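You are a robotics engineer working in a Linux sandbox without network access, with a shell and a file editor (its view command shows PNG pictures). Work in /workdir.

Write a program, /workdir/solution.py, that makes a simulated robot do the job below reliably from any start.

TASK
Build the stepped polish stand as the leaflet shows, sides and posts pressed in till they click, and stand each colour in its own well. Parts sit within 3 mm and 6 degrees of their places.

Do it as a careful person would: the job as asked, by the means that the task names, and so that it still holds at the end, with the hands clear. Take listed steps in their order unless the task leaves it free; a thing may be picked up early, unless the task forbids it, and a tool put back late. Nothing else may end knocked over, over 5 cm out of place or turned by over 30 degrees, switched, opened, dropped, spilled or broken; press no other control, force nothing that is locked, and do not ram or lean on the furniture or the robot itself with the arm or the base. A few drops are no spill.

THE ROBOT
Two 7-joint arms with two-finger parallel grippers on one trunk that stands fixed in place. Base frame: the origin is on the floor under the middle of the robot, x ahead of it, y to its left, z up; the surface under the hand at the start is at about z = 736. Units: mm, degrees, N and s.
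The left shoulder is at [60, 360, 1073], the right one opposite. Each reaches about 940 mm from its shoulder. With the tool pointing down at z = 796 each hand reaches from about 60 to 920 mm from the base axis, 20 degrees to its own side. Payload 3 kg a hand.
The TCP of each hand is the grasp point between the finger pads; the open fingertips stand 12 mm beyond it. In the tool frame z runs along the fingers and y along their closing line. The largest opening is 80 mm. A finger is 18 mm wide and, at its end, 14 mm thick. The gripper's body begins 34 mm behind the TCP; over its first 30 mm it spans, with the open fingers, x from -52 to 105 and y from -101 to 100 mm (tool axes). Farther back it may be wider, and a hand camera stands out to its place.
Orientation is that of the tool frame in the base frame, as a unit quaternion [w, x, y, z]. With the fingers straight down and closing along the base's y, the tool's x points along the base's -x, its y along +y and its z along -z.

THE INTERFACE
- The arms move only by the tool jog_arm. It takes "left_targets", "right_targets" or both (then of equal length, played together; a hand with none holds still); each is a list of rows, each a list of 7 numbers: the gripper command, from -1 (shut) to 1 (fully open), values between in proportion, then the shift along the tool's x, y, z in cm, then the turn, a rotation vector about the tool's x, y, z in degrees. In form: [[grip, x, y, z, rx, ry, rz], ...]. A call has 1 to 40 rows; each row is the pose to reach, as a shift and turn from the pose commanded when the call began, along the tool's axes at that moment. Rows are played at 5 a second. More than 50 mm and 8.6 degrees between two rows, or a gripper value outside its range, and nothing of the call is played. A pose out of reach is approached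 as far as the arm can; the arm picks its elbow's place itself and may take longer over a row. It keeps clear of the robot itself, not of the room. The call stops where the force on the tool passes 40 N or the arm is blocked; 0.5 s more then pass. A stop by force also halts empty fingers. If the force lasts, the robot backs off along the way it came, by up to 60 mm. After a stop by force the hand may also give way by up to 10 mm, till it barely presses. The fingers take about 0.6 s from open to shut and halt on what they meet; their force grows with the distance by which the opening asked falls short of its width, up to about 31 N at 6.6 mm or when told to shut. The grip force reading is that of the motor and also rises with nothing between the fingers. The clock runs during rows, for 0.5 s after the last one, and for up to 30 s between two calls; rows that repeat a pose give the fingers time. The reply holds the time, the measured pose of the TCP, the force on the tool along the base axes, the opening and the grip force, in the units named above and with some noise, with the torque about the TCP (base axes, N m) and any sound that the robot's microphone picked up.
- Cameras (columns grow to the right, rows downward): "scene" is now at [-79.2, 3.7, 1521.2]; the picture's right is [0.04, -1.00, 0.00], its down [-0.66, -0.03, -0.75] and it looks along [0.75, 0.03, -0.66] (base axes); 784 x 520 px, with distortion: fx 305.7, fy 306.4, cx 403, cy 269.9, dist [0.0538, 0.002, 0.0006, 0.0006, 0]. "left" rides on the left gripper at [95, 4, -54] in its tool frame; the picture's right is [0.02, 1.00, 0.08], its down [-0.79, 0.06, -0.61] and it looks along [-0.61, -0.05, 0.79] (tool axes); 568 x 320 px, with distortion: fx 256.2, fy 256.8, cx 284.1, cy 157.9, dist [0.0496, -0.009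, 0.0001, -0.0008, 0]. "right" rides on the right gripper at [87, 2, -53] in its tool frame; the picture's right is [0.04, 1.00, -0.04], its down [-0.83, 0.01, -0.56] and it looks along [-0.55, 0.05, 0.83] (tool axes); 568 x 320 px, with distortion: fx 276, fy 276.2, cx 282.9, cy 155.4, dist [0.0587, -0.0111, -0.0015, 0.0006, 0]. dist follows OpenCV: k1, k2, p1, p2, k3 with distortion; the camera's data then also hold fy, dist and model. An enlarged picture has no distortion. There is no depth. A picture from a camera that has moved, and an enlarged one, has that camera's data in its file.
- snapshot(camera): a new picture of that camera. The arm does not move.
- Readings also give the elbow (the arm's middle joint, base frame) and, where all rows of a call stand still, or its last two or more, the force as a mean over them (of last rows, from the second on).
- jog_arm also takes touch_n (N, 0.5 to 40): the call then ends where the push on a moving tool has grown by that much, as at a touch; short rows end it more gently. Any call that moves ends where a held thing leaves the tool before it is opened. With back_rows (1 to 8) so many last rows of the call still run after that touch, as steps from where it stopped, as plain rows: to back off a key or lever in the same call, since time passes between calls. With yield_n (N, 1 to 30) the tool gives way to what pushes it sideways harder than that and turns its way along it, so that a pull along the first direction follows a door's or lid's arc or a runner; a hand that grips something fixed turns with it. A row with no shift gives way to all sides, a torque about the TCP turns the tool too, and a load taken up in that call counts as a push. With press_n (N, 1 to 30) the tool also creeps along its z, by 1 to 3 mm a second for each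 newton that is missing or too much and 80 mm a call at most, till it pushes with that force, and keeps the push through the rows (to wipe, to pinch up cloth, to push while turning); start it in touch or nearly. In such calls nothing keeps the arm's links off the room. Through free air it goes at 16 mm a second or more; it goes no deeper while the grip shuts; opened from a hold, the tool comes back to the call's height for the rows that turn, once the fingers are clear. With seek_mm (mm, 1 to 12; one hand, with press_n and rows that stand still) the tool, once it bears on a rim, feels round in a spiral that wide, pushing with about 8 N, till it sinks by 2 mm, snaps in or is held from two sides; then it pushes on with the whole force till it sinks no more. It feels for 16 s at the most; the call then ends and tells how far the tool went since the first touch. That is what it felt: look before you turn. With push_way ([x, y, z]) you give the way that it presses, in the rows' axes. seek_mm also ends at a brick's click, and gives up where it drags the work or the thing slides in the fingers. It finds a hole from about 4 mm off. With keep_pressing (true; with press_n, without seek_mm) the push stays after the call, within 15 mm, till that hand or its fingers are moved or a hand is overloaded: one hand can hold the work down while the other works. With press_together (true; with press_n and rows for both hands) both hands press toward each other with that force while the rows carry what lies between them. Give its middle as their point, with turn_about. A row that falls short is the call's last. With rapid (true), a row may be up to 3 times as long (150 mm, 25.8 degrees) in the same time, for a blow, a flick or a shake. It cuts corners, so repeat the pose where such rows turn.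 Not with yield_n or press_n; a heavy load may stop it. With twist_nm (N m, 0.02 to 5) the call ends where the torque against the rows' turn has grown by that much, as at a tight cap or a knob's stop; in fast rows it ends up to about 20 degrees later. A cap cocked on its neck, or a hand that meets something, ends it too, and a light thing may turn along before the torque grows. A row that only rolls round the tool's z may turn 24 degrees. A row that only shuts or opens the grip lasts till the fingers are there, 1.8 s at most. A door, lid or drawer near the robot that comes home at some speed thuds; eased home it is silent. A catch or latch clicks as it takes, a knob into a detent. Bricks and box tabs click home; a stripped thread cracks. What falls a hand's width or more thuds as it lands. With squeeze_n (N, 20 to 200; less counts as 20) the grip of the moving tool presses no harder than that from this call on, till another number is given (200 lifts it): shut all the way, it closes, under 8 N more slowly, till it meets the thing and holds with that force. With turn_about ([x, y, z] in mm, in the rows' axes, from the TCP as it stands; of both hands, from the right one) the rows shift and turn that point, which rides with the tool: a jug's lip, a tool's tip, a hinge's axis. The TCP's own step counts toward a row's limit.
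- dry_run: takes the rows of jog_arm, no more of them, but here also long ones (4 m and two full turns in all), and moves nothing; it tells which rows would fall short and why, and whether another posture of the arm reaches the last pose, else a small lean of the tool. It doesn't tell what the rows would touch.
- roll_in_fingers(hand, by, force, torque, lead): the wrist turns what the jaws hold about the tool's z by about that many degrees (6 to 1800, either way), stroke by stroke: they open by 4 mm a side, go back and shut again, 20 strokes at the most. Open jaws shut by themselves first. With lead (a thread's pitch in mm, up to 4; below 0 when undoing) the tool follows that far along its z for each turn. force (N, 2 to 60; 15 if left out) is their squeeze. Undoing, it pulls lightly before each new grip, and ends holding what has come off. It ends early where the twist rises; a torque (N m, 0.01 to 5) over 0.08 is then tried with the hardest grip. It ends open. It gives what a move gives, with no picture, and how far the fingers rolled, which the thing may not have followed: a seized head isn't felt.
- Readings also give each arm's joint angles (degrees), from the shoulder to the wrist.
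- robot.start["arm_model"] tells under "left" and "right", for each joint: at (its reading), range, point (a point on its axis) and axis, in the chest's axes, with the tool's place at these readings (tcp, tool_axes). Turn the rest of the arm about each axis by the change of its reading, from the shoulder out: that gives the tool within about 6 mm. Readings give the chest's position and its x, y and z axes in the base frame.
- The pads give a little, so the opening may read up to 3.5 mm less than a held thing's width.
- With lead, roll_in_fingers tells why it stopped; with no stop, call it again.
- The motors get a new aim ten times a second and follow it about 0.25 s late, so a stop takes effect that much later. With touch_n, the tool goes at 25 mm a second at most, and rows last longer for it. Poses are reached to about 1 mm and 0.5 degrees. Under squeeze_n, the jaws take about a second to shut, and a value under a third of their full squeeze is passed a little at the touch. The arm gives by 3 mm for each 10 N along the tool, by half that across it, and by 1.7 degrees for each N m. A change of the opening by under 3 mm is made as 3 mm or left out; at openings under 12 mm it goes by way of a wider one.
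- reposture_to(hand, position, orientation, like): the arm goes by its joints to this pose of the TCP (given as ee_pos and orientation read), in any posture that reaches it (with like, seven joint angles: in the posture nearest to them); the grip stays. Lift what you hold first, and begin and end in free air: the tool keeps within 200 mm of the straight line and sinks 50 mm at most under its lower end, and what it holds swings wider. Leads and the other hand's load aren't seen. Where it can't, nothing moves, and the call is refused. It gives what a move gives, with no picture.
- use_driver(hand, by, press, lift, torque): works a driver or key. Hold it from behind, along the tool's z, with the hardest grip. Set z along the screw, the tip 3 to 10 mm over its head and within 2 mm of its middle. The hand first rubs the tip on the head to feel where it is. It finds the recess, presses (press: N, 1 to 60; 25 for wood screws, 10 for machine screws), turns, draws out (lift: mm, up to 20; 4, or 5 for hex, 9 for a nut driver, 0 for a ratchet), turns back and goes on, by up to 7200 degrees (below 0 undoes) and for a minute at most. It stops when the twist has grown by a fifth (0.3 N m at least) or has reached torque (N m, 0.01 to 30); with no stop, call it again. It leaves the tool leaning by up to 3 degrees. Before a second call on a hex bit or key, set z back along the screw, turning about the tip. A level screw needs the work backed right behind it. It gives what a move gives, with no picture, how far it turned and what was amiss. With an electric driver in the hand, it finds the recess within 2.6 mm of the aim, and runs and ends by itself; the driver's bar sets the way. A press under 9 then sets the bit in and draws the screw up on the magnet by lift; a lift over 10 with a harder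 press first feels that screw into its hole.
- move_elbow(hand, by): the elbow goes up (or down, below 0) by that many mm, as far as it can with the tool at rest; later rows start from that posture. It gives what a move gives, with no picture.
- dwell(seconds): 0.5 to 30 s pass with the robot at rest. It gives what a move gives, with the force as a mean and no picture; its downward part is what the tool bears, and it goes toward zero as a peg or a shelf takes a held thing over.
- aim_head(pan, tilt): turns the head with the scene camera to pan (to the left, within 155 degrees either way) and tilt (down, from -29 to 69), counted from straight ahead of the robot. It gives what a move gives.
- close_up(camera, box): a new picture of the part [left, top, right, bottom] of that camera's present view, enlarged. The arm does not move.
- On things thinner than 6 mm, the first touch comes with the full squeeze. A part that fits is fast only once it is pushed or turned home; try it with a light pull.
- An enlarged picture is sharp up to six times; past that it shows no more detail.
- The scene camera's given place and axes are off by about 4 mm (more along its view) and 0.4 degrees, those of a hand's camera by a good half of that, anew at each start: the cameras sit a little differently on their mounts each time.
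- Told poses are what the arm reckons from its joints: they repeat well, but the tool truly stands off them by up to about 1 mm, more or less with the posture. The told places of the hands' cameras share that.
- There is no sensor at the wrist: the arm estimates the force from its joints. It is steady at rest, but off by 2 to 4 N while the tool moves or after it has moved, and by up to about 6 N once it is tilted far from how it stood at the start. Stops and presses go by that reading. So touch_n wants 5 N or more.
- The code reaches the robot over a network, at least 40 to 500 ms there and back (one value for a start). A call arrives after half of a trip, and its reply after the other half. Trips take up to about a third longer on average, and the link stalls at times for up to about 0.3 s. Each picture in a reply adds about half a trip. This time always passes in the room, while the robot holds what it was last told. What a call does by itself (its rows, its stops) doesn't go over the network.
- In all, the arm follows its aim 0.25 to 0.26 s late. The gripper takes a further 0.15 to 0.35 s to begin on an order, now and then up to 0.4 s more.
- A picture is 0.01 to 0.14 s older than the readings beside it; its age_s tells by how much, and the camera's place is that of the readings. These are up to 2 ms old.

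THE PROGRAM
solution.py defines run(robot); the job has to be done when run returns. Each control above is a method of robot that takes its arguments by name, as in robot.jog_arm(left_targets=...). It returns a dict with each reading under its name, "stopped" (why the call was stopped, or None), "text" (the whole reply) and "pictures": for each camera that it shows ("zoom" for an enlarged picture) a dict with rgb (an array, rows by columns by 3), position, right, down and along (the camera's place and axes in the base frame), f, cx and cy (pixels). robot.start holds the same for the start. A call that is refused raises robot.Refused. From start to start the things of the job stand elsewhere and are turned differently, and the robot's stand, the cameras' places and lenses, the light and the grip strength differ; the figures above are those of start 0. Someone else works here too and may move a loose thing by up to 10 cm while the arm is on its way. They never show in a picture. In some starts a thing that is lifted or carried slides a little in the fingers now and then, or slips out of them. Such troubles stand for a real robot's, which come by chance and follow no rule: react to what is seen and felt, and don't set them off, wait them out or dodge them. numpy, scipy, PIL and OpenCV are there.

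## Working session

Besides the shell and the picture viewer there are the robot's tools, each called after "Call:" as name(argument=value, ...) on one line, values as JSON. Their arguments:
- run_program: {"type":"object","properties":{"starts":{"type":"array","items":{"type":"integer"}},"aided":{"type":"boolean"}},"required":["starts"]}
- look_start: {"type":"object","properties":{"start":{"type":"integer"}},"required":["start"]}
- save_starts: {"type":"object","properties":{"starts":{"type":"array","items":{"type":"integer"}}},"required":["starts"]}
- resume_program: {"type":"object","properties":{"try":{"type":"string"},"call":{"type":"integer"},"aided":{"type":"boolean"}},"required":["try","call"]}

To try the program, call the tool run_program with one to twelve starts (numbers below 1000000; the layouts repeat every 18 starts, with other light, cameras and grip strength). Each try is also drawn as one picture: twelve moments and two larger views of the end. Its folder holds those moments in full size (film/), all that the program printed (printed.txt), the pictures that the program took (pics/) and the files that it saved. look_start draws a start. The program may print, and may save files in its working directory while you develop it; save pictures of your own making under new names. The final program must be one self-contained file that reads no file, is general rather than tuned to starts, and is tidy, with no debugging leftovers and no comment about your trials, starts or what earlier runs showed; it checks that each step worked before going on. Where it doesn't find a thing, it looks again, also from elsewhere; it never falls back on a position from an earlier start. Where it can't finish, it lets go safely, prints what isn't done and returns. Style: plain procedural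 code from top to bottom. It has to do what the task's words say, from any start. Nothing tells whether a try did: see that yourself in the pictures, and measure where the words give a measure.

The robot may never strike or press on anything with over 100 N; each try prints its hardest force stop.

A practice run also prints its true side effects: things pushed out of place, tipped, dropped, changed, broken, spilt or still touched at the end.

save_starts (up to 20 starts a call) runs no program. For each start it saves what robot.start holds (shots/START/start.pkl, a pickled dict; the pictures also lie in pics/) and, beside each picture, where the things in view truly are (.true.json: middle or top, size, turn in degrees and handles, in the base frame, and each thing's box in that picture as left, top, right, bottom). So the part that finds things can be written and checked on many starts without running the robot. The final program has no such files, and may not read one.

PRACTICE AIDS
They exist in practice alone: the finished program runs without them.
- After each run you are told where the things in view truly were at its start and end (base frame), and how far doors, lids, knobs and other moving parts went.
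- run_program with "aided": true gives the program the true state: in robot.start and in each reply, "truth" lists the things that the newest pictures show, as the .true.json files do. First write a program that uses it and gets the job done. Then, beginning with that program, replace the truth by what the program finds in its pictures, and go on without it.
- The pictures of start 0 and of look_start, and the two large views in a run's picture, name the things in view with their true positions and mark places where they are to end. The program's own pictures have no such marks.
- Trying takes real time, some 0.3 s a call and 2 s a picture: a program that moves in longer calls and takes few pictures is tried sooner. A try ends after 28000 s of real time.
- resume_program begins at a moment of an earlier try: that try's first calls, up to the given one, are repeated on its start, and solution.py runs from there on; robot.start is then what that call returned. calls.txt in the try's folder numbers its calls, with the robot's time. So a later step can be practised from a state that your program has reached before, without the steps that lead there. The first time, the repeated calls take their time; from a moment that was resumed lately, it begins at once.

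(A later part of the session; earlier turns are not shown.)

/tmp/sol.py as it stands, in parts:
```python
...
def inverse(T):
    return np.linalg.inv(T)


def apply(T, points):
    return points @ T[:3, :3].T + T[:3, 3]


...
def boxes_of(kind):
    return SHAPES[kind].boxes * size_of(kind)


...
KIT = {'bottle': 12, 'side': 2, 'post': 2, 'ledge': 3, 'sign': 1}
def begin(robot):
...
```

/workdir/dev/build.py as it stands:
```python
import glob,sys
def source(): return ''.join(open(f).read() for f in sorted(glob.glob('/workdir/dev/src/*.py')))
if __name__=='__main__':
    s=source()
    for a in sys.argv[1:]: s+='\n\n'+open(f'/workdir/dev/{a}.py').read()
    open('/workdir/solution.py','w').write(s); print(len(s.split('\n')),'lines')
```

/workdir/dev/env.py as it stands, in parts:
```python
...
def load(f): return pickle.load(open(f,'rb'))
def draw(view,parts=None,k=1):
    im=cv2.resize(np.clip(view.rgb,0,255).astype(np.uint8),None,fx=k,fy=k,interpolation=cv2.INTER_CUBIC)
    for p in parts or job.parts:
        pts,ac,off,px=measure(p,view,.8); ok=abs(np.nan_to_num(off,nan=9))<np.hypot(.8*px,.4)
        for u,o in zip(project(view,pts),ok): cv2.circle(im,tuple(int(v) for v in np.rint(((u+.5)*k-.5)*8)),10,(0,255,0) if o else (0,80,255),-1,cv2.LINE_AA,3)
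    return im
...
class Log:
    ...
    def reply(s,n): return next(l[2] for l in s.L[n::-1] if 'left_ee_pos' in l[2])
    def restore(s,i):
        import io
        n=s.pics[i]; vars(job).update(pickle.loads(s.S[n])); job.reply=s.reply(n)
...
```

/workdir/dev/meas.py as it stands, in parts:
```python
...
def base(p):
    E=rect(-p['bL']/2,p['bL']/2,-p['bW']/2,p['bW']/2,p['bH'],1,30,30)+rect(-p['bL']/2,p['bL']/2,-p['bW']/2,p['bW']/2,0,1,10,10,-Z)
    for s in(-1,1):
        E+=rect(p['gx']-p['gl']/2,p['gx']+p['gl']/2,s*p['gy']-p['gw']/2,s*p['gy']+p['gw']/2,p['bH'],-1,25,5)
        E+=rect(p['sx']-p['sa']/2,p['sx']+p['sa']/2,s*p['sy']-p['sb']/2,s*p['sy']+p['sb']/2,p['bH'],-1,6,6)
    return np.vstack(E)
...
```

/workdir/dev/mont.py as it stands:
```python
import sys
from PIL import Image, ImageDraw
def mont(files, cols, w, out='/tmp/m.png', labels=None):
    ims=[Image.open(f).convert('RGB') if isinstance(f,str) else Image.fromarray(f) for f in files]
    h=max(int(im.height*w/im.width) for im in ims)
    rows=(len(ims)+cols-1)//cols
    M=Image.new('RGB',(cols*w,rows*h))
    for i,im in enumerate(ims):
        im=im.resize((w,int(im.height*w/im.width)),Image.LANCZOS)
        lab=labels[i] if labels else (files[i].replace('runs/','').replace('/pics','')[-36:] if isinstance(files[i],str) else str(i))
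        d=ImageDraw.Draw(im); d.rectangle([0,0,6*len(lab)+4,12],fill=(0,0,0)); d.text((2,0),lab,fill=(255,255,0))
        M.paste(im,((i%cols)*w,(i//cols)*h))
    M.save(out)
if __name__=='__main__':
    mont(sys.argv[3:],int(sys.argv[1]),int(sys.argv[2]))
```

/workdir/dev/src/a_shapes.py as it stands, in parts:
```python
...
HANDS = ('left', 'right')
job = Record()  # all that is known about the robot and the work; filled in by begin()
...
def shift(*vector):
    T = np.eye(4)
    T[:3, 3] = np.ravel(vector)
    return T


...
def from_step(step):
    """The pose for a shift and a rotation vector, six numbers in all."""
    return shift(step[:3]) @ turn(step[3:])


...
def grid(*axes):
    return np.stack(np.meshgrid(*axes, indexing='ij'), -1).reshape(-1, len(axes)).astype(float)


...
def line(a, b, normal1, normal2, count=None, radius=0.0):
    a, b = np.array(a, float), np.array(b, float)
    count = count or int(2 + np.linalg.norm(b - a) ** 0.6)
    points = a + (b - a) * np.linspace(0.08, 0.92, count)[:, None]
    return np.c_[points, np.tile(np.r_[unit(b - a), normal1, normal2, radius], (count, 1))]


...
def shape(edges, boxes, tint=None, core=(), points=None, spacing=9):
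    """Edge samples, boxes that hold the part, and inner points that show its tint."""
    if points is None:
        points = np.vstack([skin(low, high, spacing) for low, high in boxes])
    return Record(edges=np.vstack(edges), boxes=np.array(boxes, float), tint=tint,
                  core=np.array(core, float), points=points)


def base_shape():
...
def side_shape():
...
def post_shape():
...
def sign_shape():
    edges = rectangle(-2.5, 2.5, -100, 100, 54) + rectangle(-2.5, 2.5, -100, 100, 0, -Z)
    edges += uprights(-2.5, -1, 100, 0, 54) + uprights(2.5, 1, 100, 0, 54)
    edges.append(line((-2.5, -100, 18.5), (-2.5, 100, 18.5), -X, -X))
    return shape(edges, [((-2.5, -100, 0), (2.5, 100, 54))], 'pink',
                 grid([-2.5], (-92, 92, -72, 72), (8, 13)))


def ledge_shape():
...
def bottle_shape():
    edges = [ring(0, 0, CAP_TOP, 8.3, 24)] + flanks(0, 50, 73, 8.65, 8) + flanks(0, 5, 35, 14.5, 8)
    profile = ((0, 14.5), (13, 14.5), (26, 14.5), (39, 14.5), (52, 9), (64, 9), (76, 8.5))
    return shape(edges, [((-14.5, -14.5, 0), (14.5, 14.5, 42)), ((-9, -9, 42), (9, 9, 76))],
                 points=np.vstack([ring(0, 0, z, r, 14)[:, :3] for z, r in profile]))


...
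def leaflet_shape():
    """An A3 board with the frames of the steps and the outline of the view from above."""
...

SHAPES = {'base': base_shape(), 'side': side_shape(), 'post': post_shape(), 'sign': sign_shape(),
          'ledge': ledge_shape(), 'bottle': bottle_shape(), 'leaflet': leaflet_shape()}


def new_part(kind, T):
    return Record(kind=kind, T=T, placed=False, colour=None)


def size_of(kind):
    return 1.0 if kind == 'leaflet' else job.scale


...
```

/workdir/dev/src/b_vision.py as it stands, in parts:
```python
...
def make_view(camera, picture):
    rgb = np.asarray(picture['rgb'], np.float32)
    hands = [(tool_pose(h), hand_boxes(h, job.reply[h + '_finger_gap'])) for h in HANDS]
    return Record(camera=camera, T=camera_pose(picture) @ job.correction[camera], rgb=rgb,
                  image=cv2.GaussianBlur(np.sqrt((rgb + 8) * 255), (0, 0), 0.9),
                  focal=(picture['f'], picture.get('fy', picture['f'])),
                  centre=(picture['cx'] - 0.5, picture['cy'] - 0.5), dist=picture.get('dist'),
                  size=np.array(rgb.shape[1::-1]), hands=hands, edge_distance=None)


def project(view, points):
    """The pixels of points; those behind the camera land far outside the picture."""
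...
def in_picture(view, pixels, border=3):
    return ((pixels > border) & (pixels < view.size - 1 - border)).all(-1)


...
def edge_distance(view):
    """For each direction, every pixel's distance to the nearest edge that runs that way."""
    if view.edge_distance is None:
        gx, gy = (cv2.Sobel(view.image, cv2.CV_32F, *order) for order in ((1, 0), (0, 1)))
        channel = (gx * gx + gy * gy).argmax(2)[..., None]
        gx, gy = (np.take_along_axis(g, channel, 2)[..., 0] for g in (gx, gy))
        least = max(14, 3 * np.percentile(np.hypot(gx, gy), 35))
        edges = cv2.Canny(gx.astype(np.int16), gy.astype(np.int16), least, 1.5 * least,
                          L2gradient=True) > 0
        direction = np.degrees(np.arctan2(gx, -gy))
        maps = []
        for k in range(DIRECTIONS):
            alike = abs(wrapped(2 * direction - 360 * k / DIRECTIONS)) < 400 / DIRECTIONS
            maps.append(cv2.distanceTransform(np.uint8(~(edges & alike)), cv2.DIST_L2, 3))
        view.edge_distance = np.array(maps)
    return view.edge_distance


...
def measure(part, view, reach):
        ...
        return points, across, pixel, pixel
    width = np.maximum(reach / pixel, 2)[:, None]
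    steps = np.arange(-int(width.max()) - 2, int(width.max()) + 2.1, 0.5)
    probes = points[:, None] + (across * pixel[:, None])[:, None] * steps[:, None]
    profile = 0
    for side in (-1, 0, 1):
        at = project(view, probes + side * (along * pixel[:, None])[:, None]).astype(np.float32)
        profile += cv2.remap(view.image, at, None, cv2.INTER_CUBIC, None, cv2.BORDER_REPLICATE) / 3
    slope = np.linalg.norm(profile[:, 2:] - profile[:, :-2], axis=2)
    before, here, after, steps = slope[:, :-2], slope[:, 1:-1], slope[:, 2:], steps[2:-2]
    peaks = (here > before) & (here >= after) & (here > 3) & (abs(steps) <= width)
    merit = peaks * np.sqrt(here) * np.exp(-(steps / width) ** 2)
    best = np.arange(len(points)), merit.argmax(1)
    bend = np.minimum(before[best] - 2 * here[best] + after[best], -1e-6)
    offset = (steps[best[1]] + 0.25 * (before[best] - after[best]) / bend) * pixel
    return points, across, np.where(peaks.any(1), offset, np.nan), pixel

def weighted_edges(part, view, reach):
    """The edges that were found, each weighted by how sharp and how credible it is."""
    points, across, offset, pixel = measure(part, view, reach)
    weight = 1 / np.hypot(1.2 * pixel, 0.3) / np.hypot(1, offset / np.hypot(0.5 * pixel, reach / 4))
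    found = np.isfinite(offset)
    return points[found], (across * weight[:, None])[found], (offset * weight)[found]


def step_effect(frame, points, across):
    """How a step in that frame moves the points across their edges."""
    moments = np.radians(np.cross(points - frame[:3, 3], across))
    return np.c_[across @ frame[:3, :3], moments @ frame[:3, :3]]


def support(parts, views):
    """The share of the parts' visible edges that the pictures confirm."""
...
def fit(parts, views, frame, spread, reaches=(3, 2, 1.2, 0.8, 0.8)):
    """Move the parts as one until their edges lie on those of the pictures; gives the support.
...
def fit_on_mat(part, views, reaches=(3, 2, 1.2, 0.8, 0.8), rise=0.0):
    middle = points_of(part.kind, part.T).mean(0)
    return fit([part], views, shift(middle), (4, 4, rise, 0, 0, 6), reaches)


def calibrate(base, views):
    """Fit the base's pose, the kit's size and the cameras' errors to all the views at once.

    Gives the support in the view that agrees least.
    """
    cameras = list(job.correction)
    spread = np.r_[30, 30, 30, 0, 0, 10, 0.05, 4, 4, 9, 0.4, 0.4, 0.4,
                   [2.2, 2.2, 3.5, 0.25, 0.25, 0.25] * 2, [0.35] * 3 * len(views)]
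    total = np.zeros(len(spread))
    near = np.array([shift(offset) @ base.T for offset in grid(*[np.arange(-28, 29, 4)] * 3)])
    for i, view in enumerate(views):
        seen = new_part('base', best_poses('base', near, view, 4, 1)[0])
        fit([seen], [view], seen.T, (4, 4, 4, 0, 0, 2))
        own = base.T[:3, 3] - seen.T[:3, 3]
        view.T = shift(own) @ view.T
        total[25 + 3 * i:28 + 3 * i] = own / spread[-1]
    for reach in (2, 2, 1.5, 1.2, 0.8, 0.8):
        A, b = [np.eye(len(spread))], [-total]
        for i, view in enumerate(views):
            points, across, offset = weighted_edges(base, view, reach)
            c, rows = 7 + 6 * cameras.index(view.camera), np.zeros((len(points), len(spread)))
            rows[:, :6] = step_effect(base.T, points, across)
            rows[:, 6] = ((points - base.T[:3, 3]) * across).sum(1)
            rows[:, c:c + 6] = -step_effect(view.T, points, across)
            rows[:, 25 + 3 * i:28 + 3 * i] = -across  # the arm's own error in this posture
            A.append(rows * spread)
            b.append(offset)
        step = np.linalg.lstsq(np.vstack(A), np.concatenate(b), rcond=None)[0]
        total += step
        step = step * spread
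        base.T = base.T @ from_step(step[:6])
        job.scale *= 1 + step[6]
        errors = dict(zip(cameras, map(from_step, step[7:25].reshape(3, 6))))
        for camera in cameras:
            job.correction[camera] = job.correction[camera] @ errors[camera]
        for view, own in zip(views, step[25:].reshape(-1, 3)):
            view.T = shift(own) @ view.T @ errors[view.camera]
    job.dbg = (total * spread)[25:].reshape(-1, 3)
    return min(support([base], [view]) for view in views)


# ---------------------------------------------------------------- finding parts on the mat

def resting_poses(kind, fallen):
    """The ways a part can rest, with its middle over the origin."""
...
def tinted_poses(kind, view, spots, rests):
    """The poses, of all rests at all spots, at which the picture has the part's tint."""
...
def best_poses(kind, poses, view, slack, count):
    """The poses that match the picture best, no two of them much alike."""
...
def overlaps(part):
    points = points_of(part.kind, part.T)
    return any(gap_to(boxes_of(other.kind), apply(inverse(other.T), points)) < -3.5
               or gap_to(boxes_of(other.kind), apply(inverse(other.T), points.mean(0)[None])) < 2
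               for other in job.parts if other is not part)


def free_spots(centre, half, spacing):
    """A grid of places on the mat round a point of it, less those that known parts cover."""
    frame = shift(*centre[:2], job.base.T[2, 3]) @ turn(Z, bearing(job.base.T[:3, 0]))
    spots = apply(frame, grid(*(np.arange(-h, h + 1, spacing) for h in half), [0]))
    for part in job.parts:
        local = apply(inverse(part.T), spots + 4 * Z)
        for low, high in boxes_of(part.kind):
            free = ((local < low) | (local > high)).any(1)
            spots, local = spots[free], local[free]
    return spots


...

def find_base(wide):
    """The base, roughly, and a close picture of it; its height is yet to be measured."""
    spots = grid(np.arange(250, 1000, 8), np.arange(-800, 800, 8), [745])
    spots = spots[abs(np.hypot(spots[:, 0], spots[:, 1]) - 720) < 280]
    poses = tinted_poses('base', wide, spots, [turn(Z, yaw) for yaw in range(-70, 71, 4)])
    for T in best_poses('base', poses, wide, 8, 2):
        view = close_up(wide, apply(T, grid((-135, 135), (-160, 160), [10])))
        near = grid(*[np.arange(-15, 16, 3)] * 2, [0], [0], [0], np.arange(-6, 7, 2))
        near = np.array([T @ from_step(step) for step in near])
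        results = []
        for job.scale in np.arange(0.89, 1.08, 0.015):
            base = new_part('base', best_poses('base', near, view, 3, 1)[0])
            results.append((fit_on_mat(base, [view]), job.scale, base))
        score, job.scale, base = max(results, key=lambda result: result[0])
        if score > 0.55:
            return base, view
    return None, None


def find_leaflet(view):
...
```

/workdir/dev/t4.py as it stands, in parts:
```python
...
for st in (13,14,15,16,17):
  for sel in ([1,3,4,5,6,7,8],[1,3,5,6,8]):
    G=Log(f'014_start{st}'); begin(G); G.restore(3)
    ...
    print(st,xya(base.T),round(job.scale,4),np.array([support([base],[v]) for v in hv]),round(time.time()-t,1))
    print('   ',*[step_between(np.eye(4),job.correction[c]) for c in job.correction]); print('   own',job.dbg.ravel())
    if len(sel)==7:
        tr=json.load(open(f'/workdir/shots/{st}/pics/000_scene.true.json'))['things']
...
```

View /tmp/m.png

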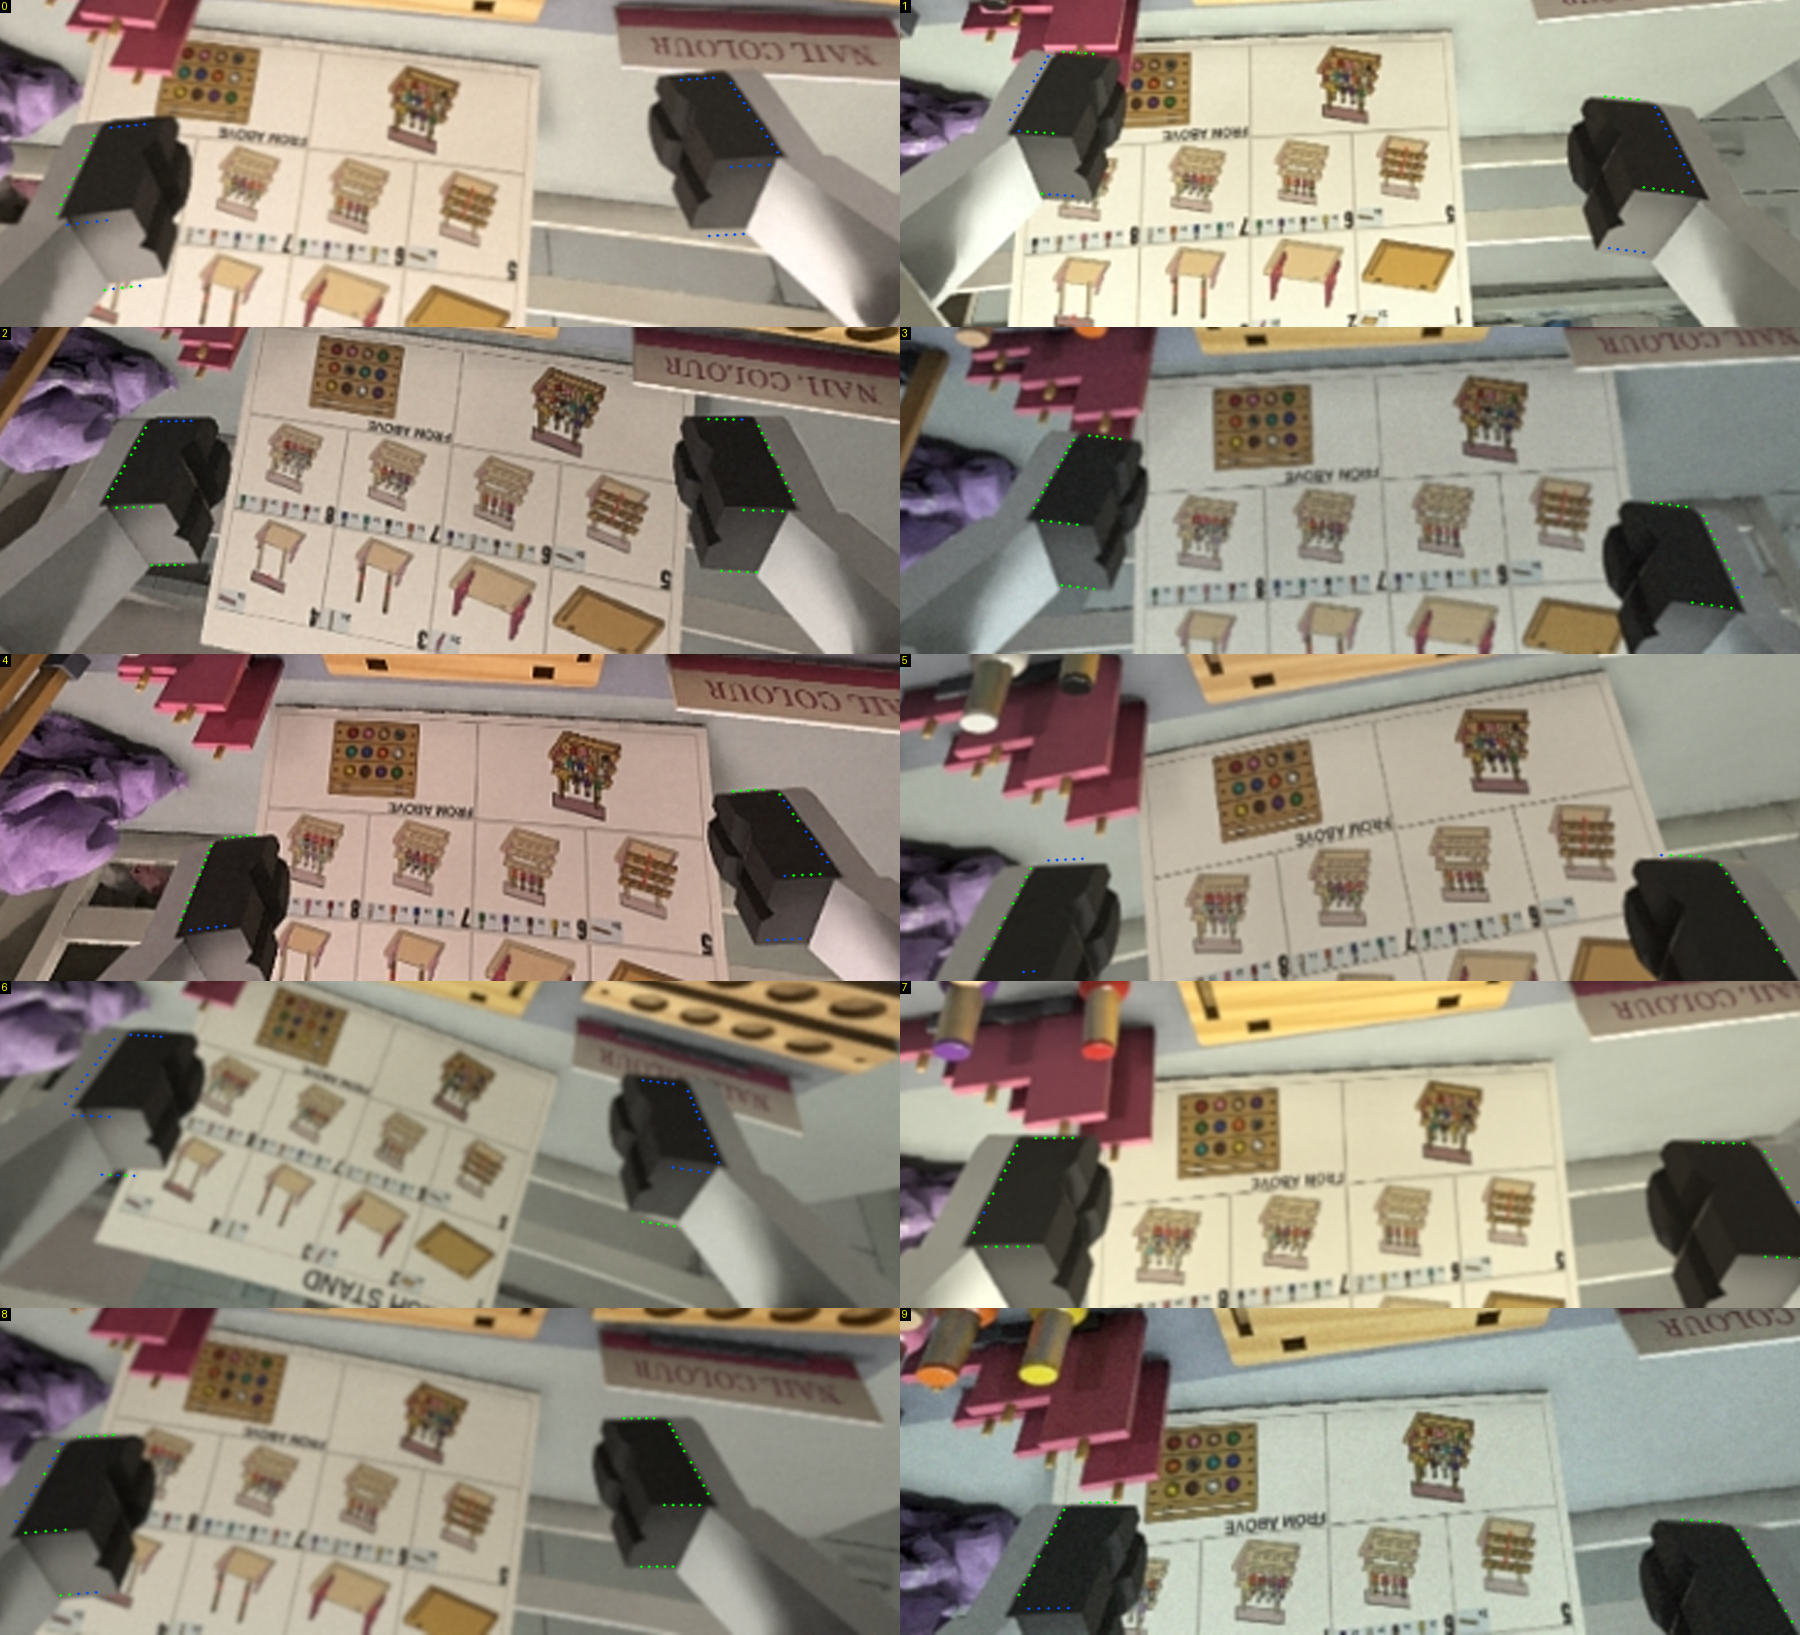

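```bash
cd /workdir/dev && python3 - <<'E'
s=open('src/a_shapes.py').read()
s=s.replace('''SHAPES = {'base': base_shape(), 'side': side_shape(), 'post': post_shape(), 'sign': sign_shape(),
          'ledge': ledge_shape(), 'bottle': bottle_shape(), 'leaflet': leaflet_shape()}
''','''def pads_shape():
    """The pads of the open fingers, in the tool's frame."""
    strokes = np.array([((8.7, 49.3, -4.4), (8.7, 49.2, 8.5)), ((8.7, 42, 9.15), (8.7, 48, 9.15)),
                        ((8.7, 42, -5.65), (8.7, 48, -5.65)), ((-8.7, 42, -5.6), (-8.7, 48, -5.6))])
    edges = [line(a, b, X, X, 8) for a, b in np.concatenate([strokes, strokes * (1, -1, 1)])]
    return shape(edges, [((-9, -54, -6), (9, 54, 12))])


SHAPES = {'base': base_shape(), 'side': side_shape(), 'post': post_shape(), 'sign': sign_shape(),
          'ledge': ledge_shape(), 'bottle': bottle_shape(), 'leaflet': leaflet_shape(),
          'pads': pads_shape()}
''').replace("1.0 if kind == 'leaflet' else","1.0 if kind in ('leaflet', 'pads') else")
open('src/a_shapes.py','w').write(s)
s=open('src/b_vision.py').read()
a=s.index('def calibrate('); b=s.index('# ---------------------------------------------------------------- finding parts')
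s=s[:a]+'''def calibrate(base, views):
    """Fit the base's pose, the kit's size and the cameras' errors to all the views at once.

    A hand's camera is also matched to its own finger pads. Gives the least support of a view.
    """
    cameras, pads = list(job.correction), new_part('pads', np.eye(4))
    sights = [(base, view) for view in views]
    sights += [(pads, Record(**dict(vars(view), T=job.mount[view.camera], hands=[])))
               for view in views if view.camera in HANDS]
    spread = np.r_[30, 30, 30, 0, 0, 10, 0.05, 4, 4, 9, 0.4, 0.4, 0.4,
                   [2.2, 2.2, 3.5, 0.25, 0.25, 0.25] * 2,
                   np.repeat([0.5 if part is base else 0.2 for part, _ in sights], 3)]
    total = np.zeros(len(spread))
    for i, (part, view) in enumerate(sights):
        spacing = 4 if part is base else 1.3
        near = np.array([shift(spacing * offset) @ part.T for offset in grid(*[range(-7, 8)] * 3)])
        seen = new_part(part.kind, best_poses(part.kind, near, view, spacing, 1)[0])
        fit([seen], [view], seen.T, (4, 4, 4, 0, 0, 1), (0.75 * spacing, 1.5, 1, 0.8))
        own = part.T[:3, 3] - seen.T[:3, 3]
        view.T = shift(own) @ view.T
        total[25 + 3 * i:28 + 3 * i] = own / spread[25 + 3 * i]
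    for reach in (1.5, 1.5, 1.2, 0.8, 0.8):
        A, b = [np.eye(len(spread))], [-total]
        for i, (part, view) in enumerate(sights):
            points, across, offset = weighted_edges(part, view, reach)
            c, rows = 7 + 6 * cameras.index(view.camera), np.zeros((len(points), len(spread)))
            if part is base:
                rows[:, :6] = step_effect(base.T, points, across)
                rows[:, 6] = ((points - base.T[:3, 3]) * across).sum(1)
            rows[:, c:c + 6] = -step_effect(view.T, points, across)
            rows[:, 25 + 3 * i:28 + 3 * i] = -across  # the error that only this view has
            A.append(rows * spread)
            b.append(offset)
        step = np.linalg.lstsq(np.vstack(A), np.concatenate(b), rcond=None)[0]
        total += step
        step = step * spread
        base.T = base.T @ from_step(step[:6])
        job.scale *= 1 + step[6]
        errors = dict(zip(cameras, map(from_step, step[7:25].reshape(3, 6))))
        for poses in (job.correction, job.mount):
            poses.update({camera: T @ errors[camera] for camera, T in poses.items()})
        for (_, view), own in zip(sights, step[25:].reshape(-1, 3)):
            view.T = shift(own) @ view.T @ errors[view.camera]
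    job.dbg = (total * spread)[25:].reshape(-1, 3), [support([p], [v]) for p, v in sights]
    return min(support([base], [view]) for view in views)


'''+s[b:]
open('src/b_vision.py','w').write(s)
E
cat > t6.py <<'E'
from env import *
R=[]
for f in sorted(glob.glob('/workdir/shots/*/start.pkl')):
    begin(Record(start=load(f)))
    for h in HANDS:
        v=make_view(h,job.reply['pictures'][h]); v.T=job.mount[h]; v.hands=[]
        near=np.array([shift(1.3*o) for o in grid(*[range(-7,8)]*3)])
        p=new_part('pads',best_poses('pads',near,v,1.3,1)[0]); s=fit([p],[v],p.T,(4,4,4,0,0,.5),(1,1.5,1,.8))
        R.append(np.r_[p.T[:3,3]@v.T[:3,:3],s])
R=np.array(R); print(R.T); print(R.mean(0),np.median(R,0),R.std(0))
E
python3 t6.py; sed -i "s/print('   own',job.dbg.ravel())/print('   own',job.dbg[0][1:len(hv)].ravel(),np.array(job.dbg[1][len(hv):]))/" t4.py; python3 t4.py
```

```text
[[-2.35  0.11  0.63  1.03  0.7  -0.62  1.62 -0.86  3.11 -0.11  1.69  0.23 -0.41  1.86 -2.27  0.19  0.93  1.56 -1.75  0.44  0.37 -0.07  0.21 -0.91  1.73 -2.76  0.61 -0.08  1.44 -0.88 -0.58 -0.7
  -1.41  2.8   1.54  2.19  0.51  1.03 -1.81 -1.89  2.18 -0.05  0.04  0.98  1.7   0.01 -0.12  1.54]
 [-0.97  1.45 -1.96 -0.83 -0.88  1.55 -1.24 -0.68 -0.56  0.01 -0.3   0.17 -2.13 -0.2  -1.86  0.55 -0.13 -0.41 -2.61 -1.44 -1.09  0.56  0.04 -0.28  0.26  0.95  0.03 -1.42  0.05 -1.19 -1.99  1.8
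   1.84 -0.18  2.75 -1.39 -3.03 -2.6  -0.81 -2.75 -0.52  0.54 -0.16 -1.89 -0.78  0.9   1.84 -0.08]
 [ 2.15  0.58 -0.58  6.15  2.66  2.99 -0.88 -2.    0.91  1.08 -2.63 -2.57  0.56  3.31  2.38  0.72  1.39 -4.56 -0.94 -3.08  1.78 -3.89  3.03  3.56  7.46 -2.15 -0.9  -0.02  1.72 -2.3  -1.1   0.45
   4.5   0.56  1.48  2.05 -1.19  1.43 -0.75 -5.68 -3.63 -4.73  0.5  -2.9  -0.19  0.71  1.38 -5.27]
 [ 0.82  0.92  0.94  0.9   0.91  0.92  0.93  0.91  0.91  0.93  0.9   0.9   0.93  0.93  0.88  0.92  0.93  0.89  0.93  0.92  0.93  0.89  0.93  0.93  0.94  0.92  0.92  0.79  0.94  0.93  0.92  0.91
   0.93  0.9   0.88  0.88  0.94  0.93  0.93  0.78  0.94  0.91  0.94  0.94  0.93  0.87  0.93  0.91]]
[ 0.28 -0.44  0.07  0.91] [ 0.22 -0.35  0.53  0.92] [1.35 1.3  2.81 0.03]
13 [ 729.86 -114.25  748.4   -10.2 ] 0.9645 [0.99 0.93 0.9  0.99 0.91 0.97 0.99] 4.3
    [-0.75 -3.07  3.97 -0.35 -0.09 -0.36] [ 0.19  2.29 -0.6   0.1   0.11 -0.01] [-1.59  0.3  -3.49  0.07 -0.11  0.01]
   own [-0.17  0.33 -0.42 -0.24  0.24 -0.43 -0.85  0.1  -0.07  0.35 -0.25  0.33  0.18  0.08  0.02  0.69 -0.52  0.54] [0.91 0.93 0.91 0.9  0.94 0.91]
   truth z [748.0, 800.0] [0.9646017699115044]
    hand bottles [0.13 0.85] [0.25 0.53] ledges [-0.34  0.23]
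    scene bottles [0.11 0.07] [0.3  0.34] ledges [-0.39  0.47]
13 [ 729.82 -114.13  748.39  -10.18] 0.9642 [0.99 0.92 0.99 0.91 0.99] 3.0
    [-0.61 -3.04  4.24 -0.35 -0.1  -0.37] [ 0.11  2.26 -0.55  0.07  0.16 -0.01] [-1.59  0.26 -3.54  0.06 -0.1   0.01]
   own [-0.3   0.21 -0.57 -0.73  0.32 -0.17  0.34 -0.17  0.25  0.64 -0.36  0.47] [0.91 0.91 0.9  0.91]
14 [709.66 181.84 744.85  14.01] 0.9513 [0.99 0.99 0.99 0.99 0.99 0.88 0.99] 4.2
    [ 4.49  2.82 -1.59 -0.5   0.28  0.08] [ 2.43  2.27 -2.69  0.27 -0.09  0.02] [-0.5  -0.49 -0.61 -0.01  0.11 -0.18]
   own [ 0.06 -0.14  0.02 -0.05  0.15  0.09  0.46 -0.06  0.24  0.07 -0.09 -0.17 -0.13  0.26 -0.22 -0.38 -0.05  0.06] [0.94 0.94 0.93 0.88 0.92 0.9 ]
   truth z [745.0, 796.0] [0.9513274336283186]
    hand bottles [0.1  0.04] [0.37 0.37] ledges [0.17 0.2 ]
    scene bottles [ 0.39 -0.48] [0.35 0.31] ledges [-0.08  0.4 ]
14 [709.59 181.94 744.91  14.  ] 0.9509 [0.99 0.99 0.99 0.99 0.99] 2.9
    [ 4.26  2.82 -1.26 -0.5   0.28  0.09] [ 2.44  2.27 -2.66  0.27 -0.09  0.03] [-0.42 -0.51 -0.64 -0.02  0.08 -0.16]
   own [ 0.04 -0.03  0.01  0.38 -0.01  0.23  0.02  0.13 -0.2  -0.42 -0.01 -0.02] [0.94 0.93 0.88 0.9 ]
15 [749.26  70.04 737.97   4.53] 0.9749 [0.99 0.91 0.94 0.99 0.93 0.9  0.99] 4.2
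    [-4.74  1.54  0.05 -0.51 -0.07  0.3 ] [-1.17  0.3  -1.59  0.11  0.03 -0.27] [-1.51  0.74  4.38  0.27  0.01  0.2 ]
   own [-0.11 -0.27 -0.01 -0.09  0.03  0.11  0.23 -0.41  0.17 -0.02  0.04 -0.08 -0.    0.23 -0.22  0.01  0.3   0.05] [0.93 0.93 0.87 0.89 0.89 0.89]
   truth z [739.0, 792.0] [0.9734513274336283]
    hand bottles [-0.12 -0.38] [0.3  0.36] ledges [0.5  0.46]
    scene bottles [ 0.06 -0.79] [0.32 0.28] ledges [0.26 0.63]
15 [749.18  70.08 738.1    4.53] 0.9741 [0.99 0.91 0.99 0.93 0.99] 2.9
    [-4.69  1.5   0.88 -0.51 -0.08  0.29] [-1.    0.44 -1.43  0.14  0.01 -0.27] [-1.47  0.71  4.37  0.25 -0.01  0.18]
   own [-0.07 -0.25  0.04  0.14 -0.34  0.18 -0.    0.22 -0.12 -0.05  0.29 -0.07] [0.93 0.85 0.89 0.89]
16 [754.5    1.89 746.53  -2.1 ] 0.9885 [0.99 0.9  0.89 0.97 0.9  0.89 0.99] 4.2
    [-4.46 -3.88 -3.01 -0.35 -0.   -0.05] [ 0.82  2.86  0.84  0.18  0.42 -0.25] [-0.36  1.53  2.92  0.06 -0.07 -0.13]
   own [-0.01 -0.13 -0.4  -0.14 -0.24 -0.02  0.02 -0.69  0.01 -0.17  0.55 -0.02  0.17 -0.07 -0.07  0.11  0.5   0.46] [0.94 0.85 0.84 0.92 0.92 0.88]
   truth z [747.0, 800.0] [0.9823008849557522]
    hand bottles [ 0.63 -1.12] [0.28 0.53] ledges [0.71 0.87]
    scene bottles [ 0.4  -2.09] [0.41 0.36] ledges [0.45 1.23]
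16 [754.52   1.8  746.54  -2.09] 0.9881 [0.99 0.9  0.97 0.9  0.99] 3.1
    [-4.24 -3.83 -2.61 -0.35 -0.01 -0.06] [ 0.85  2.91  0.8   0.2   0.43 -0.23] [-0.42  1.53  2.88  0.06 -0.05 -0.14]
   own [ 0.06 -0.27 -0.32 -0.05 -0.68 -0.03 -0.13  0.43 -0.07  0.1   0.46  0.36] [0.94 0.82 0.92 0.88]
17 [717.39 136.93 746.31   9.52] 0.9832 [0.99 0.9  0.88 0.95 0.93 0.91 0.99] 4.7
    [-4.39 -1.31 -8.4  -0.47 -0.04  0.42] [ 0.07  1.29 -1.74  0.07 -0.21  0.16] [ 0.19 -0.72  3.86 -0.07 -0.1   0.03]
   own [ 0.1   0.13 -0.04 -0.21 -0.06 -0.43 -0.14 -0.01  0.25 -0.06 -0.05 -0.06  0.34  0.02  0.07 -0.02 -0.1   0.18] [0.93 0.94 0.85 0.91 0.91 0.89]
   truth z [747.0, 800.0] [0.9823008849557522]
    hand bottles [-0.24 -0.83] [0.32 0.64] ledges [0.6  0.08]
    scene bottles [-0.08 -1.47] [0.33 0.45] ledges [-0.04  0.4 ]
17 [717.41 136.95 746.27   9.57] 0.9829 [0.99 0.89 0.94 0.93 0.99] 3.2
    [-3.87 -1.31 -7.98 -0.47 -0.07  0.38] [-0.09  1.24 -1.76  0.03 -0.16  0.12] [ 0.07 -0.68  3.85 -0.05 -0.06 -0.01]
   own [ 0.1  -0.07 -0.17 -0.04  0.15  0.11  0.03 -0.14 -0.09 -0.08  0.01  0.12] [0.93 0.85 0.91 0.89]
```

```bash
cd /workdir/dev && cp src/b_vision.py /tmp/b_old.py && python3 - <<'E'
s=open('src/b_vision.py').read()
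s=s.replace("image=cv2.GaussianBlur(np.sqrt((rgb + 8) * 255), (0, 0), 0.9),","image=cv2.GaussianBlur(rgb, (0, 0), 0.9),")
s=s.replace("        gx, gy = (cv2.Sobel(view.image, cv2.CV_32F, *order)","        lifted = np.sqrt((view.image + 8) * 255)\n        gx, gy = (cv2.Sobel(lifted, cv2.CV_32F, *order)")
s=s.replace("    slope = np.linalg.norm(profile[:, 2:]","    profile *= np.sqrt(64 / (abs(profile).mean(1, keepdims=True) + 8))\n    slope = np.linalg.norm(profile[:, 2:]")
open('src/b_vision.py','w').write(s)
E
sed -i 's/for sel in (\[1,3,4,5,6,7,8\],\[1,3,5,6,8\])/for sel in ([1,3,5,6,8],)/; s/len(sel)==7/1/' t4.py; python3 t4.py
```

```text
13 [ 729.81 -114.14  748.56  -10.18] 0.9636 [0.99 0.95 0.99 0.91 0.99] 3.3
    [-0.63 -3.03  4.79 -0.34 -0.1  -0.37] [ 0.11  2.3  -0.46  0.07  0.16 -0.01] [-1.58  0.29 -3.46  0.05 -0.11  0.01]
   own [-0.3   0.21 -0.6  -0.73  0.32 -0.14  0.34 -0.18  0.24  0.64 -0.36  0.48] [0.91 0.91 0.88 0.91]
   truth z [748.0, 800.0] [0.9646017699115044]
    hand bottles [0.14 1.04] [0.26 0.49] ledges [-0.45  0.19]
    scene bottles [0.22 0.33] [0.32 0.35] ledges [-0.54  0.34]
14 [709.59 181.94 745.02  14.  ] 0.9503 [0.99 0.99 0.99 0.99 0.99] 3.2
    [ 4.17  2.79 -0.72 -0.49  0.28  0.09] [ 2.44  2.29 -2.58  0.27 -0.09  0.02] [-0.43 -0.46 -0.55 -0.02  0.08 -0.17]
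   own [ 0.06 -0.04  0.01  0.38 -0.02  0.2  -0.    0.14 -0.19 -0.41 -0.01  0.01] [0.94 0.91 0.83 0.92]
   truth z [745.0, 796.0] [0.9513274336283186]
    hand bottles [-0.02  0.21] [0.38 0.4 ] ledges [0.24 0.19]
    scene bottles [ 0.29 -0.15] [0.31 0.34] ledges [-0.01  0.3 ]
15 [749.19  70.09 738.19   4.53] 0.974 [0.99 0.94 0.99 0.96 0.99] 3.2
    [-4.85  1.52  0.9  -0.51 -0.07  0.3 ] [-1.15  0.35 -1.55  0.12  0.03 -0.26] [-1.46  0.74  4.37  0.25 -0.02  0.18]
   own [-0.05 -0.24  0.02  0.12 -0.35  0.17 -0.03  0.22 -0.14 -0.02  0.28 -0.02] [0.88 0.88 0.89 0.89]
   truth z [739.0, 792.0] [0.9734513274336283]
    hand bottles [-0.18 -0.24] [0.28 0.33] ledges [0.48 0.35]
    scene bottles [ 0.09 -0.54] [0.28 0.28] ledges [0.24 0.43]
16 [754.54   1.78 746.77  -2.08] 0.9871 [0.99 0.93 0.97 0.93 0.99] 3.0
    [-4.16 -3.73 -1.61 -0.34 -0.01 -0.07] [ 0.83  2.98  0.93  0.21  0.44 -0.23] [-0.42  1.57  2.96  0.05 -0.05 -0.15]
   own [ 0.01 -0.27 -0.32 -0.05 -0.69  0.   -0.09  0.43 -0.07  0.11  0.47  0.34] [0.93 0.82 0.9  0.88]
   truth z [747.0, 800.0] [0.9823008849557522]
    hand bottles [ 0.65 -1.21] [0.34 0.41] ledges [0.76 0.6 ]
    scene bottles [ 0.62 -2.01] [0.36 0.38] ledges [0.45 0.74]
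17 [717.39 136.93 746.59   9.57] 0.9817 [0.99 0.94 0.97 0.96 0.99] 3.1
    [-3.94 -1.43 -6.92 -0.46 -0.06  0.38] [-0.09  1.28 -1.64  0.02 -0.16  0.13] [ 0.08 -0.65  3.92 -0.07 -0.06 -0.02]
   own [ 0.06 -0.1  -0.2  -0.05  0.14  0.15  0.07 -0.12 -0.11 -0.07  0.02  0.13] [0.91 0.84 0.89 0.89]
   truth z [747.0, 800.0] [0.9823008849557522]
    hand bottles [-0.11 -0.77] [0.34 0.38] ledges [ 0.45 -0.25]
    scene bottles [ 0.2 -1.1] [0.28 0.37] ledges [-0.11 -0.07]
```

```bash
cd /workdir/dev
python3 - <<'E'
s=open('src/b_vision.py').read()
a=s.index('def free_spots('); b=s.index('def find_base(')
s=s[:a]+'''def free_spots(xs, ys):
    """A grid of places on the table, given in the base's frame, less those that parts cover."""
    spots = apply(job.base.T, grid(xs, ys, [0]))
    for part in job.parts:
        local = apply(inverse(part.T), spots + 4 * Z)
        for low, high in boxes_of(part.kind):
            free = ((local < low) | (local > high)).any(1)
            spots, local = spots[free], local[free]
    return spots


def find(kind, views, wanted, fallen):
    """Add up to so many loose parts of that kind to the known ones, the clearest first."""
    spacing = 2.5 if kind in ('bottle', 'post') and not fallen else 3.5
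    spots = free_spots(np.arange(-270, 220, spacing), np.arange(-520, 520, spacing))
    guesses = []
    for view in views:
        shown = spots[in_picture(view, project(view, spots + 30 * Z))]
        shown = shown[np.linalg.norm(shown - view.T[:3, 3], axis=1) < 1.7 * view.focal[0]]
        poses = tinted_poses(kind, view, shown, resting_poses(kind, fallen))
        guesses += [new_part(kind, T) for T in best_poses(kind, poses, view, spacing, 10 + 2 * wanted)]
    guesses = [g for g in guesses if not overlaps(g) and fit_on_mat(g, views, (3, 2, 1.2)) > 0.3]
    for _ in range(wanted):
        scores = [fit_on_mat(g, views, (0.8,)) for g in guesses]
        if max(scores, default=0) < 0.55:
            break
        job.parts.append(guesses.pop(int(np.argmax(scores))))
        guesses = [g for g in guesses if not overlaps(g)]
    job.dbg = max([support([g], views) for g in guesses], default=0)


'''+s[b:]
open('src/b_vision.py','w').write(s)
E
cat > t7.py <<'E'
from env import *
import json
ims=[]
for st in map(int,sys.argv[1:]):
    G=Log(f'014_start{st}'); begin(G); G.restore(3)
    calibrate(job.base,[G.view(i) for i in [1,3,5,6,8]])
    page=G.view(2); job.parts=[job.base]; job.leaflet=find_leaflet(page); job.parts.append(job.leaflet)
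    views=[G.view(i) for i in (9,10,3,6)]
    for kind in ('ledge','sign','bottle','side','post'):
        t=time.time(); find(kind,views,KIT[kind],False)
        print(st,kind,np.array([support([p],views) for p in job.parts if p.kind==kind]),'next',round(job.dbg,2),round(time.time()-t,1))
    pickle.dump({k:v for k,v in vars(job).items() if k!='robot'},open(f'/tmp/job{st}.pkl','wb'))
    ims+=[draw(views[0]),draw(views[3])]
mont(ims,2,784)
E
(python3 t7.py 16 17 > /tmp/a.txt &  python3 t7.py 13 14 15; wait; cat /tmp/a.txt)
```

```text
13 ledge [0.95 0.93 0.91] next 0 5.2
13 sign [0.72] next 0.64 3.1
13 bottle [0.96 0.88 0.88 0.91 0.86 0.87 0.86 0.85 0.88 0.78 0.77 0.7 ] next 0.45 12.0
13 side [0.83 0.75] next 0.33 2.9
13 post [0.88 0.77] next 0.54 5.0
14 ledge [0.98 0.98 0.96] next 0 5.1
14 sign [0.86] next 0.38 2.9
14 bottle [0.93 0.93 0.91 0.9  0.94 0.94 0.9  0.91 0.87 0.87 0.88 0.76] next 0.57 13.1
14 side [0.85 0.78] next 0.48 3.4
14 post [0.83 0.79] next 0.45 4.5
15 ledge [0.98 0.97 0.96] next 0.33 4.7
15 sign [0.86] next 0.42 3.0
15 bottle [0.94 0.92 0.9  0.89 0.88 0.91 0.9  0.88 0.87 0.85 0.84 0.84] next 0.58 13.3
15 side [0.88 0.76] next 0.39 3.3
15 post [0.85 0.79] next 0.47 4.0
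16 ledge [0.92 0.9  0.87] next 0.37 6.4
16 sign [0.78] next 0.68 2.9
16 bottle [0.92 0.91 0.92 0.89 0.86 0.85 0.86 0.88 0.87 0.86 0.8  0.86] next 0.53 12.6
16 side [0.77 0.8 ] next 0.4 3.6
16 post [0.87 0.81] next 0.45 4.6
17 ledge [0.99 0.96 0.95] next 0.39 4.8
17 sign [0.72] next 0.44 3.3
17 bottle [0.94 0.9  0.92 0.9  0.89 0.87 0.9  0.88 0.86 0.87 0.84 0.82] next 0.49 11.4
17 side [0.85 0.78] next 0.43 4.1
17 post [0.83 0.78] next 0.82 4.6
```

```bash
cd /workdir/dev && sed -i 's/job.dbg = max(\[support(\[g\], views) for g in guesses\], default=0)/job.dbg = max([(round(support([g], views),2), str(np.round((inverse(job.base.T) @ g.T)[:2, 3])), [len(measure(g,v,1)[0]) for v in views]) for g in guesses], default=0)/' src/b_vision.py; sed -i 's/round(job.dbg,2)/job.dbg/' t7.py; (python3 t7.py 16 > /tmp/a.txt &  sleep 3; python3 t7.py 17; wait; cat /tmp/a.txt)
```

```text
17 ledge [0.99 0.96 0.95] next (np.float64(0.39), '[ 195. -415.]', [180, 0, 189, 189]) 5.0
17 sign [0.72] next (np.float64(0.44), '[ 87. 265.]', [0, 152, 152, 152]) 3.3
17 bottle [0.94 0.9  0.92 0.9  0.89 0.87 0.9  0.88 0.86 0.87 0.84 0.82] next (np.float64(0.49), '[ 42. 290.]', [0, 53, 53, 54]) 11.5
17 side [0.85 0.78] next (np.float64(0.43), '[  92. -229.]', [174, 0, 126, 133]) 4.0
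17 post [0.83 0.78] next (np.float64(0.82), '[  54. -368.]', [52, 0, 22, 20]) 4.5
16 ledge [0.92 0.9  0.87] next (np.float64(0.37), '[ 193. -409.]', [180, 0, 189, 189]) 6.3
16 sign [0.78] next (np.float64(0.68), '[ 89. 265.]', [0, 126, 97, 126]) 3.0
16 bottle [0.92 0.91 0.92 0.89 0.86 0.85 0.86 0.88 0.87 0.86 0.8  0.86] next (np.float64(0.53), '[ 217. -382.]', [56, 0, 56, 56]) 13.0
16 side [0.77 0.8 ] next (np.float64(0.4), '[  32. -230.]', [167, 0, 127, 120]) 3.4
16 post [0.87 0.81] next (np.float64(0.45), '[ 118. -371.]', [76, 0, 54, 0]) 4.8
```

View /tmp/m.png

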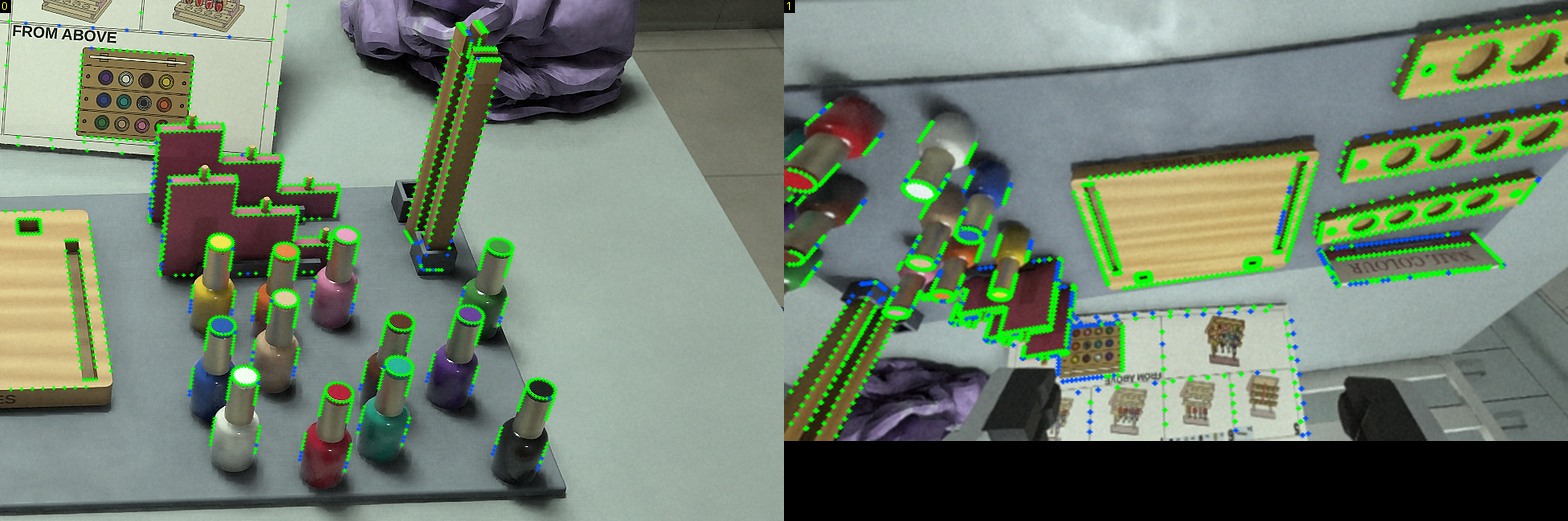

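```bash
cd /workdir/dev && cat t1.py; ls ../runs/004_start1 ../runs/004_start1/pics ../runs/002_start0 ../runs/013_start0; ls /tmp/*.pkl
```

```text
from env import *
ims=[]
for n in map(int,sys.argv[1:]):
    D=f'/workdir/runs/004_start{n}/'; st=load(f'/workdir/shots/{n}/start.pkl'); job.reply=st
    job.correction={c:np.eye(4) for c in ('scene',)+HANDS}; job.mount={h:inverse(tool_pose(h))@camera_pose(st['pictures'][h]) for h in HANDS}
    job.reply=dict(st,left_ee_pos=[0,900,1000],right_ee_pos=[0,-900,1000]); job.scale=.97; job.parts=[]
    job.robot=Record(close_up=lambda **k:dict(job.reply,pictures={'zoom':load(D+'z3.pkl')}))
    t=time.time(); wide=make_view('scene',load(D+'scene.pkl')); job.base,v=find_base(wide); job.parts=[job.base]
    T=load(D+'truth.pkl'); z=T[0]['foot_top_z'][0]; k=(v.T[2,3]-z)/(v.T[2,3]-745); job.scale*=k; job.base.T[:3,3]=v.T[:3,3]+k*(job.base.T[:3,3]-v.T[:3,3])
    print(n,xya(job.base.T),round(job.scale,3),round(support([job.base],[v]),2),round(time.time()-t,1))
    print('  ',[t['size'] for t in T if 'ledge' in t['name'] or 'sign' in t['name']])
    V=[make_view('scene',load(D+f'z{i}.pkl')) for i in range(3)]
    t=time.time(); L=find_leaflet(V[0]); print('  leaflet',xya(inverse(job.base.T)@L.T),support([L],V[:1]),round(time.time()-t,1)); job.parts.append(L)
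    for kind,w,i,y in(('bottle',12,1,-270),('side',2,1,-270),('post',2,1,-270),('ledge',3,2,270),('sign',1,2,270)):
        t=time.time(); f=find(kind,V[i],apply(job.base.T,np.array([-20,y,0])),(190,190),w+1)
        print('  ',kind,len(f),np.array([support([p],[V[i]]) for p in f])[-3:],end=''+'\n'*(kind=='sign'))
    ims+=[draw(x) for x in V]
mont(ims[:9],3,620)
../runs/002_start0:
calls.txt
film
film.png
pics
printed.txt
scene.pkl
solution.py
z0.pkl
z1.pkl
z2.pkl
z3.pkl
z4.pkl
z5.pkl
z6.pkl
z7.pkl
z8.pkl

../runs/004_start1:
calls.txt
film
film.png
pics
printed.txt
scene.pkl
solution.py
truth.pkl
z0.pkl
z1.pkl
z2.pkl
z3.pkl

../runs/004_start1/pics:
000_left.json
000_left.png
000_right.json
000_right.png
000_scene.json
000_scene.png
004_scene.json
004_scene.png
005_zoom.json
005_zoom.png
006_zoom.json
006_zoom.png
007_zoom.json
007_zoom.png
008_zoom.json
008_zoom.png

../runs/013_start0:
calls.txt
film
film.png
log.pkl
pics
printed.txt
solution.py
/tmp/P.pkl
/tmp/P2.pkl
/tmp/job13.pkl
/tmp/job14.pkl
/tmp/job15.pkl
/tmp/job16.pkl
/tmp/job17.pkl
```

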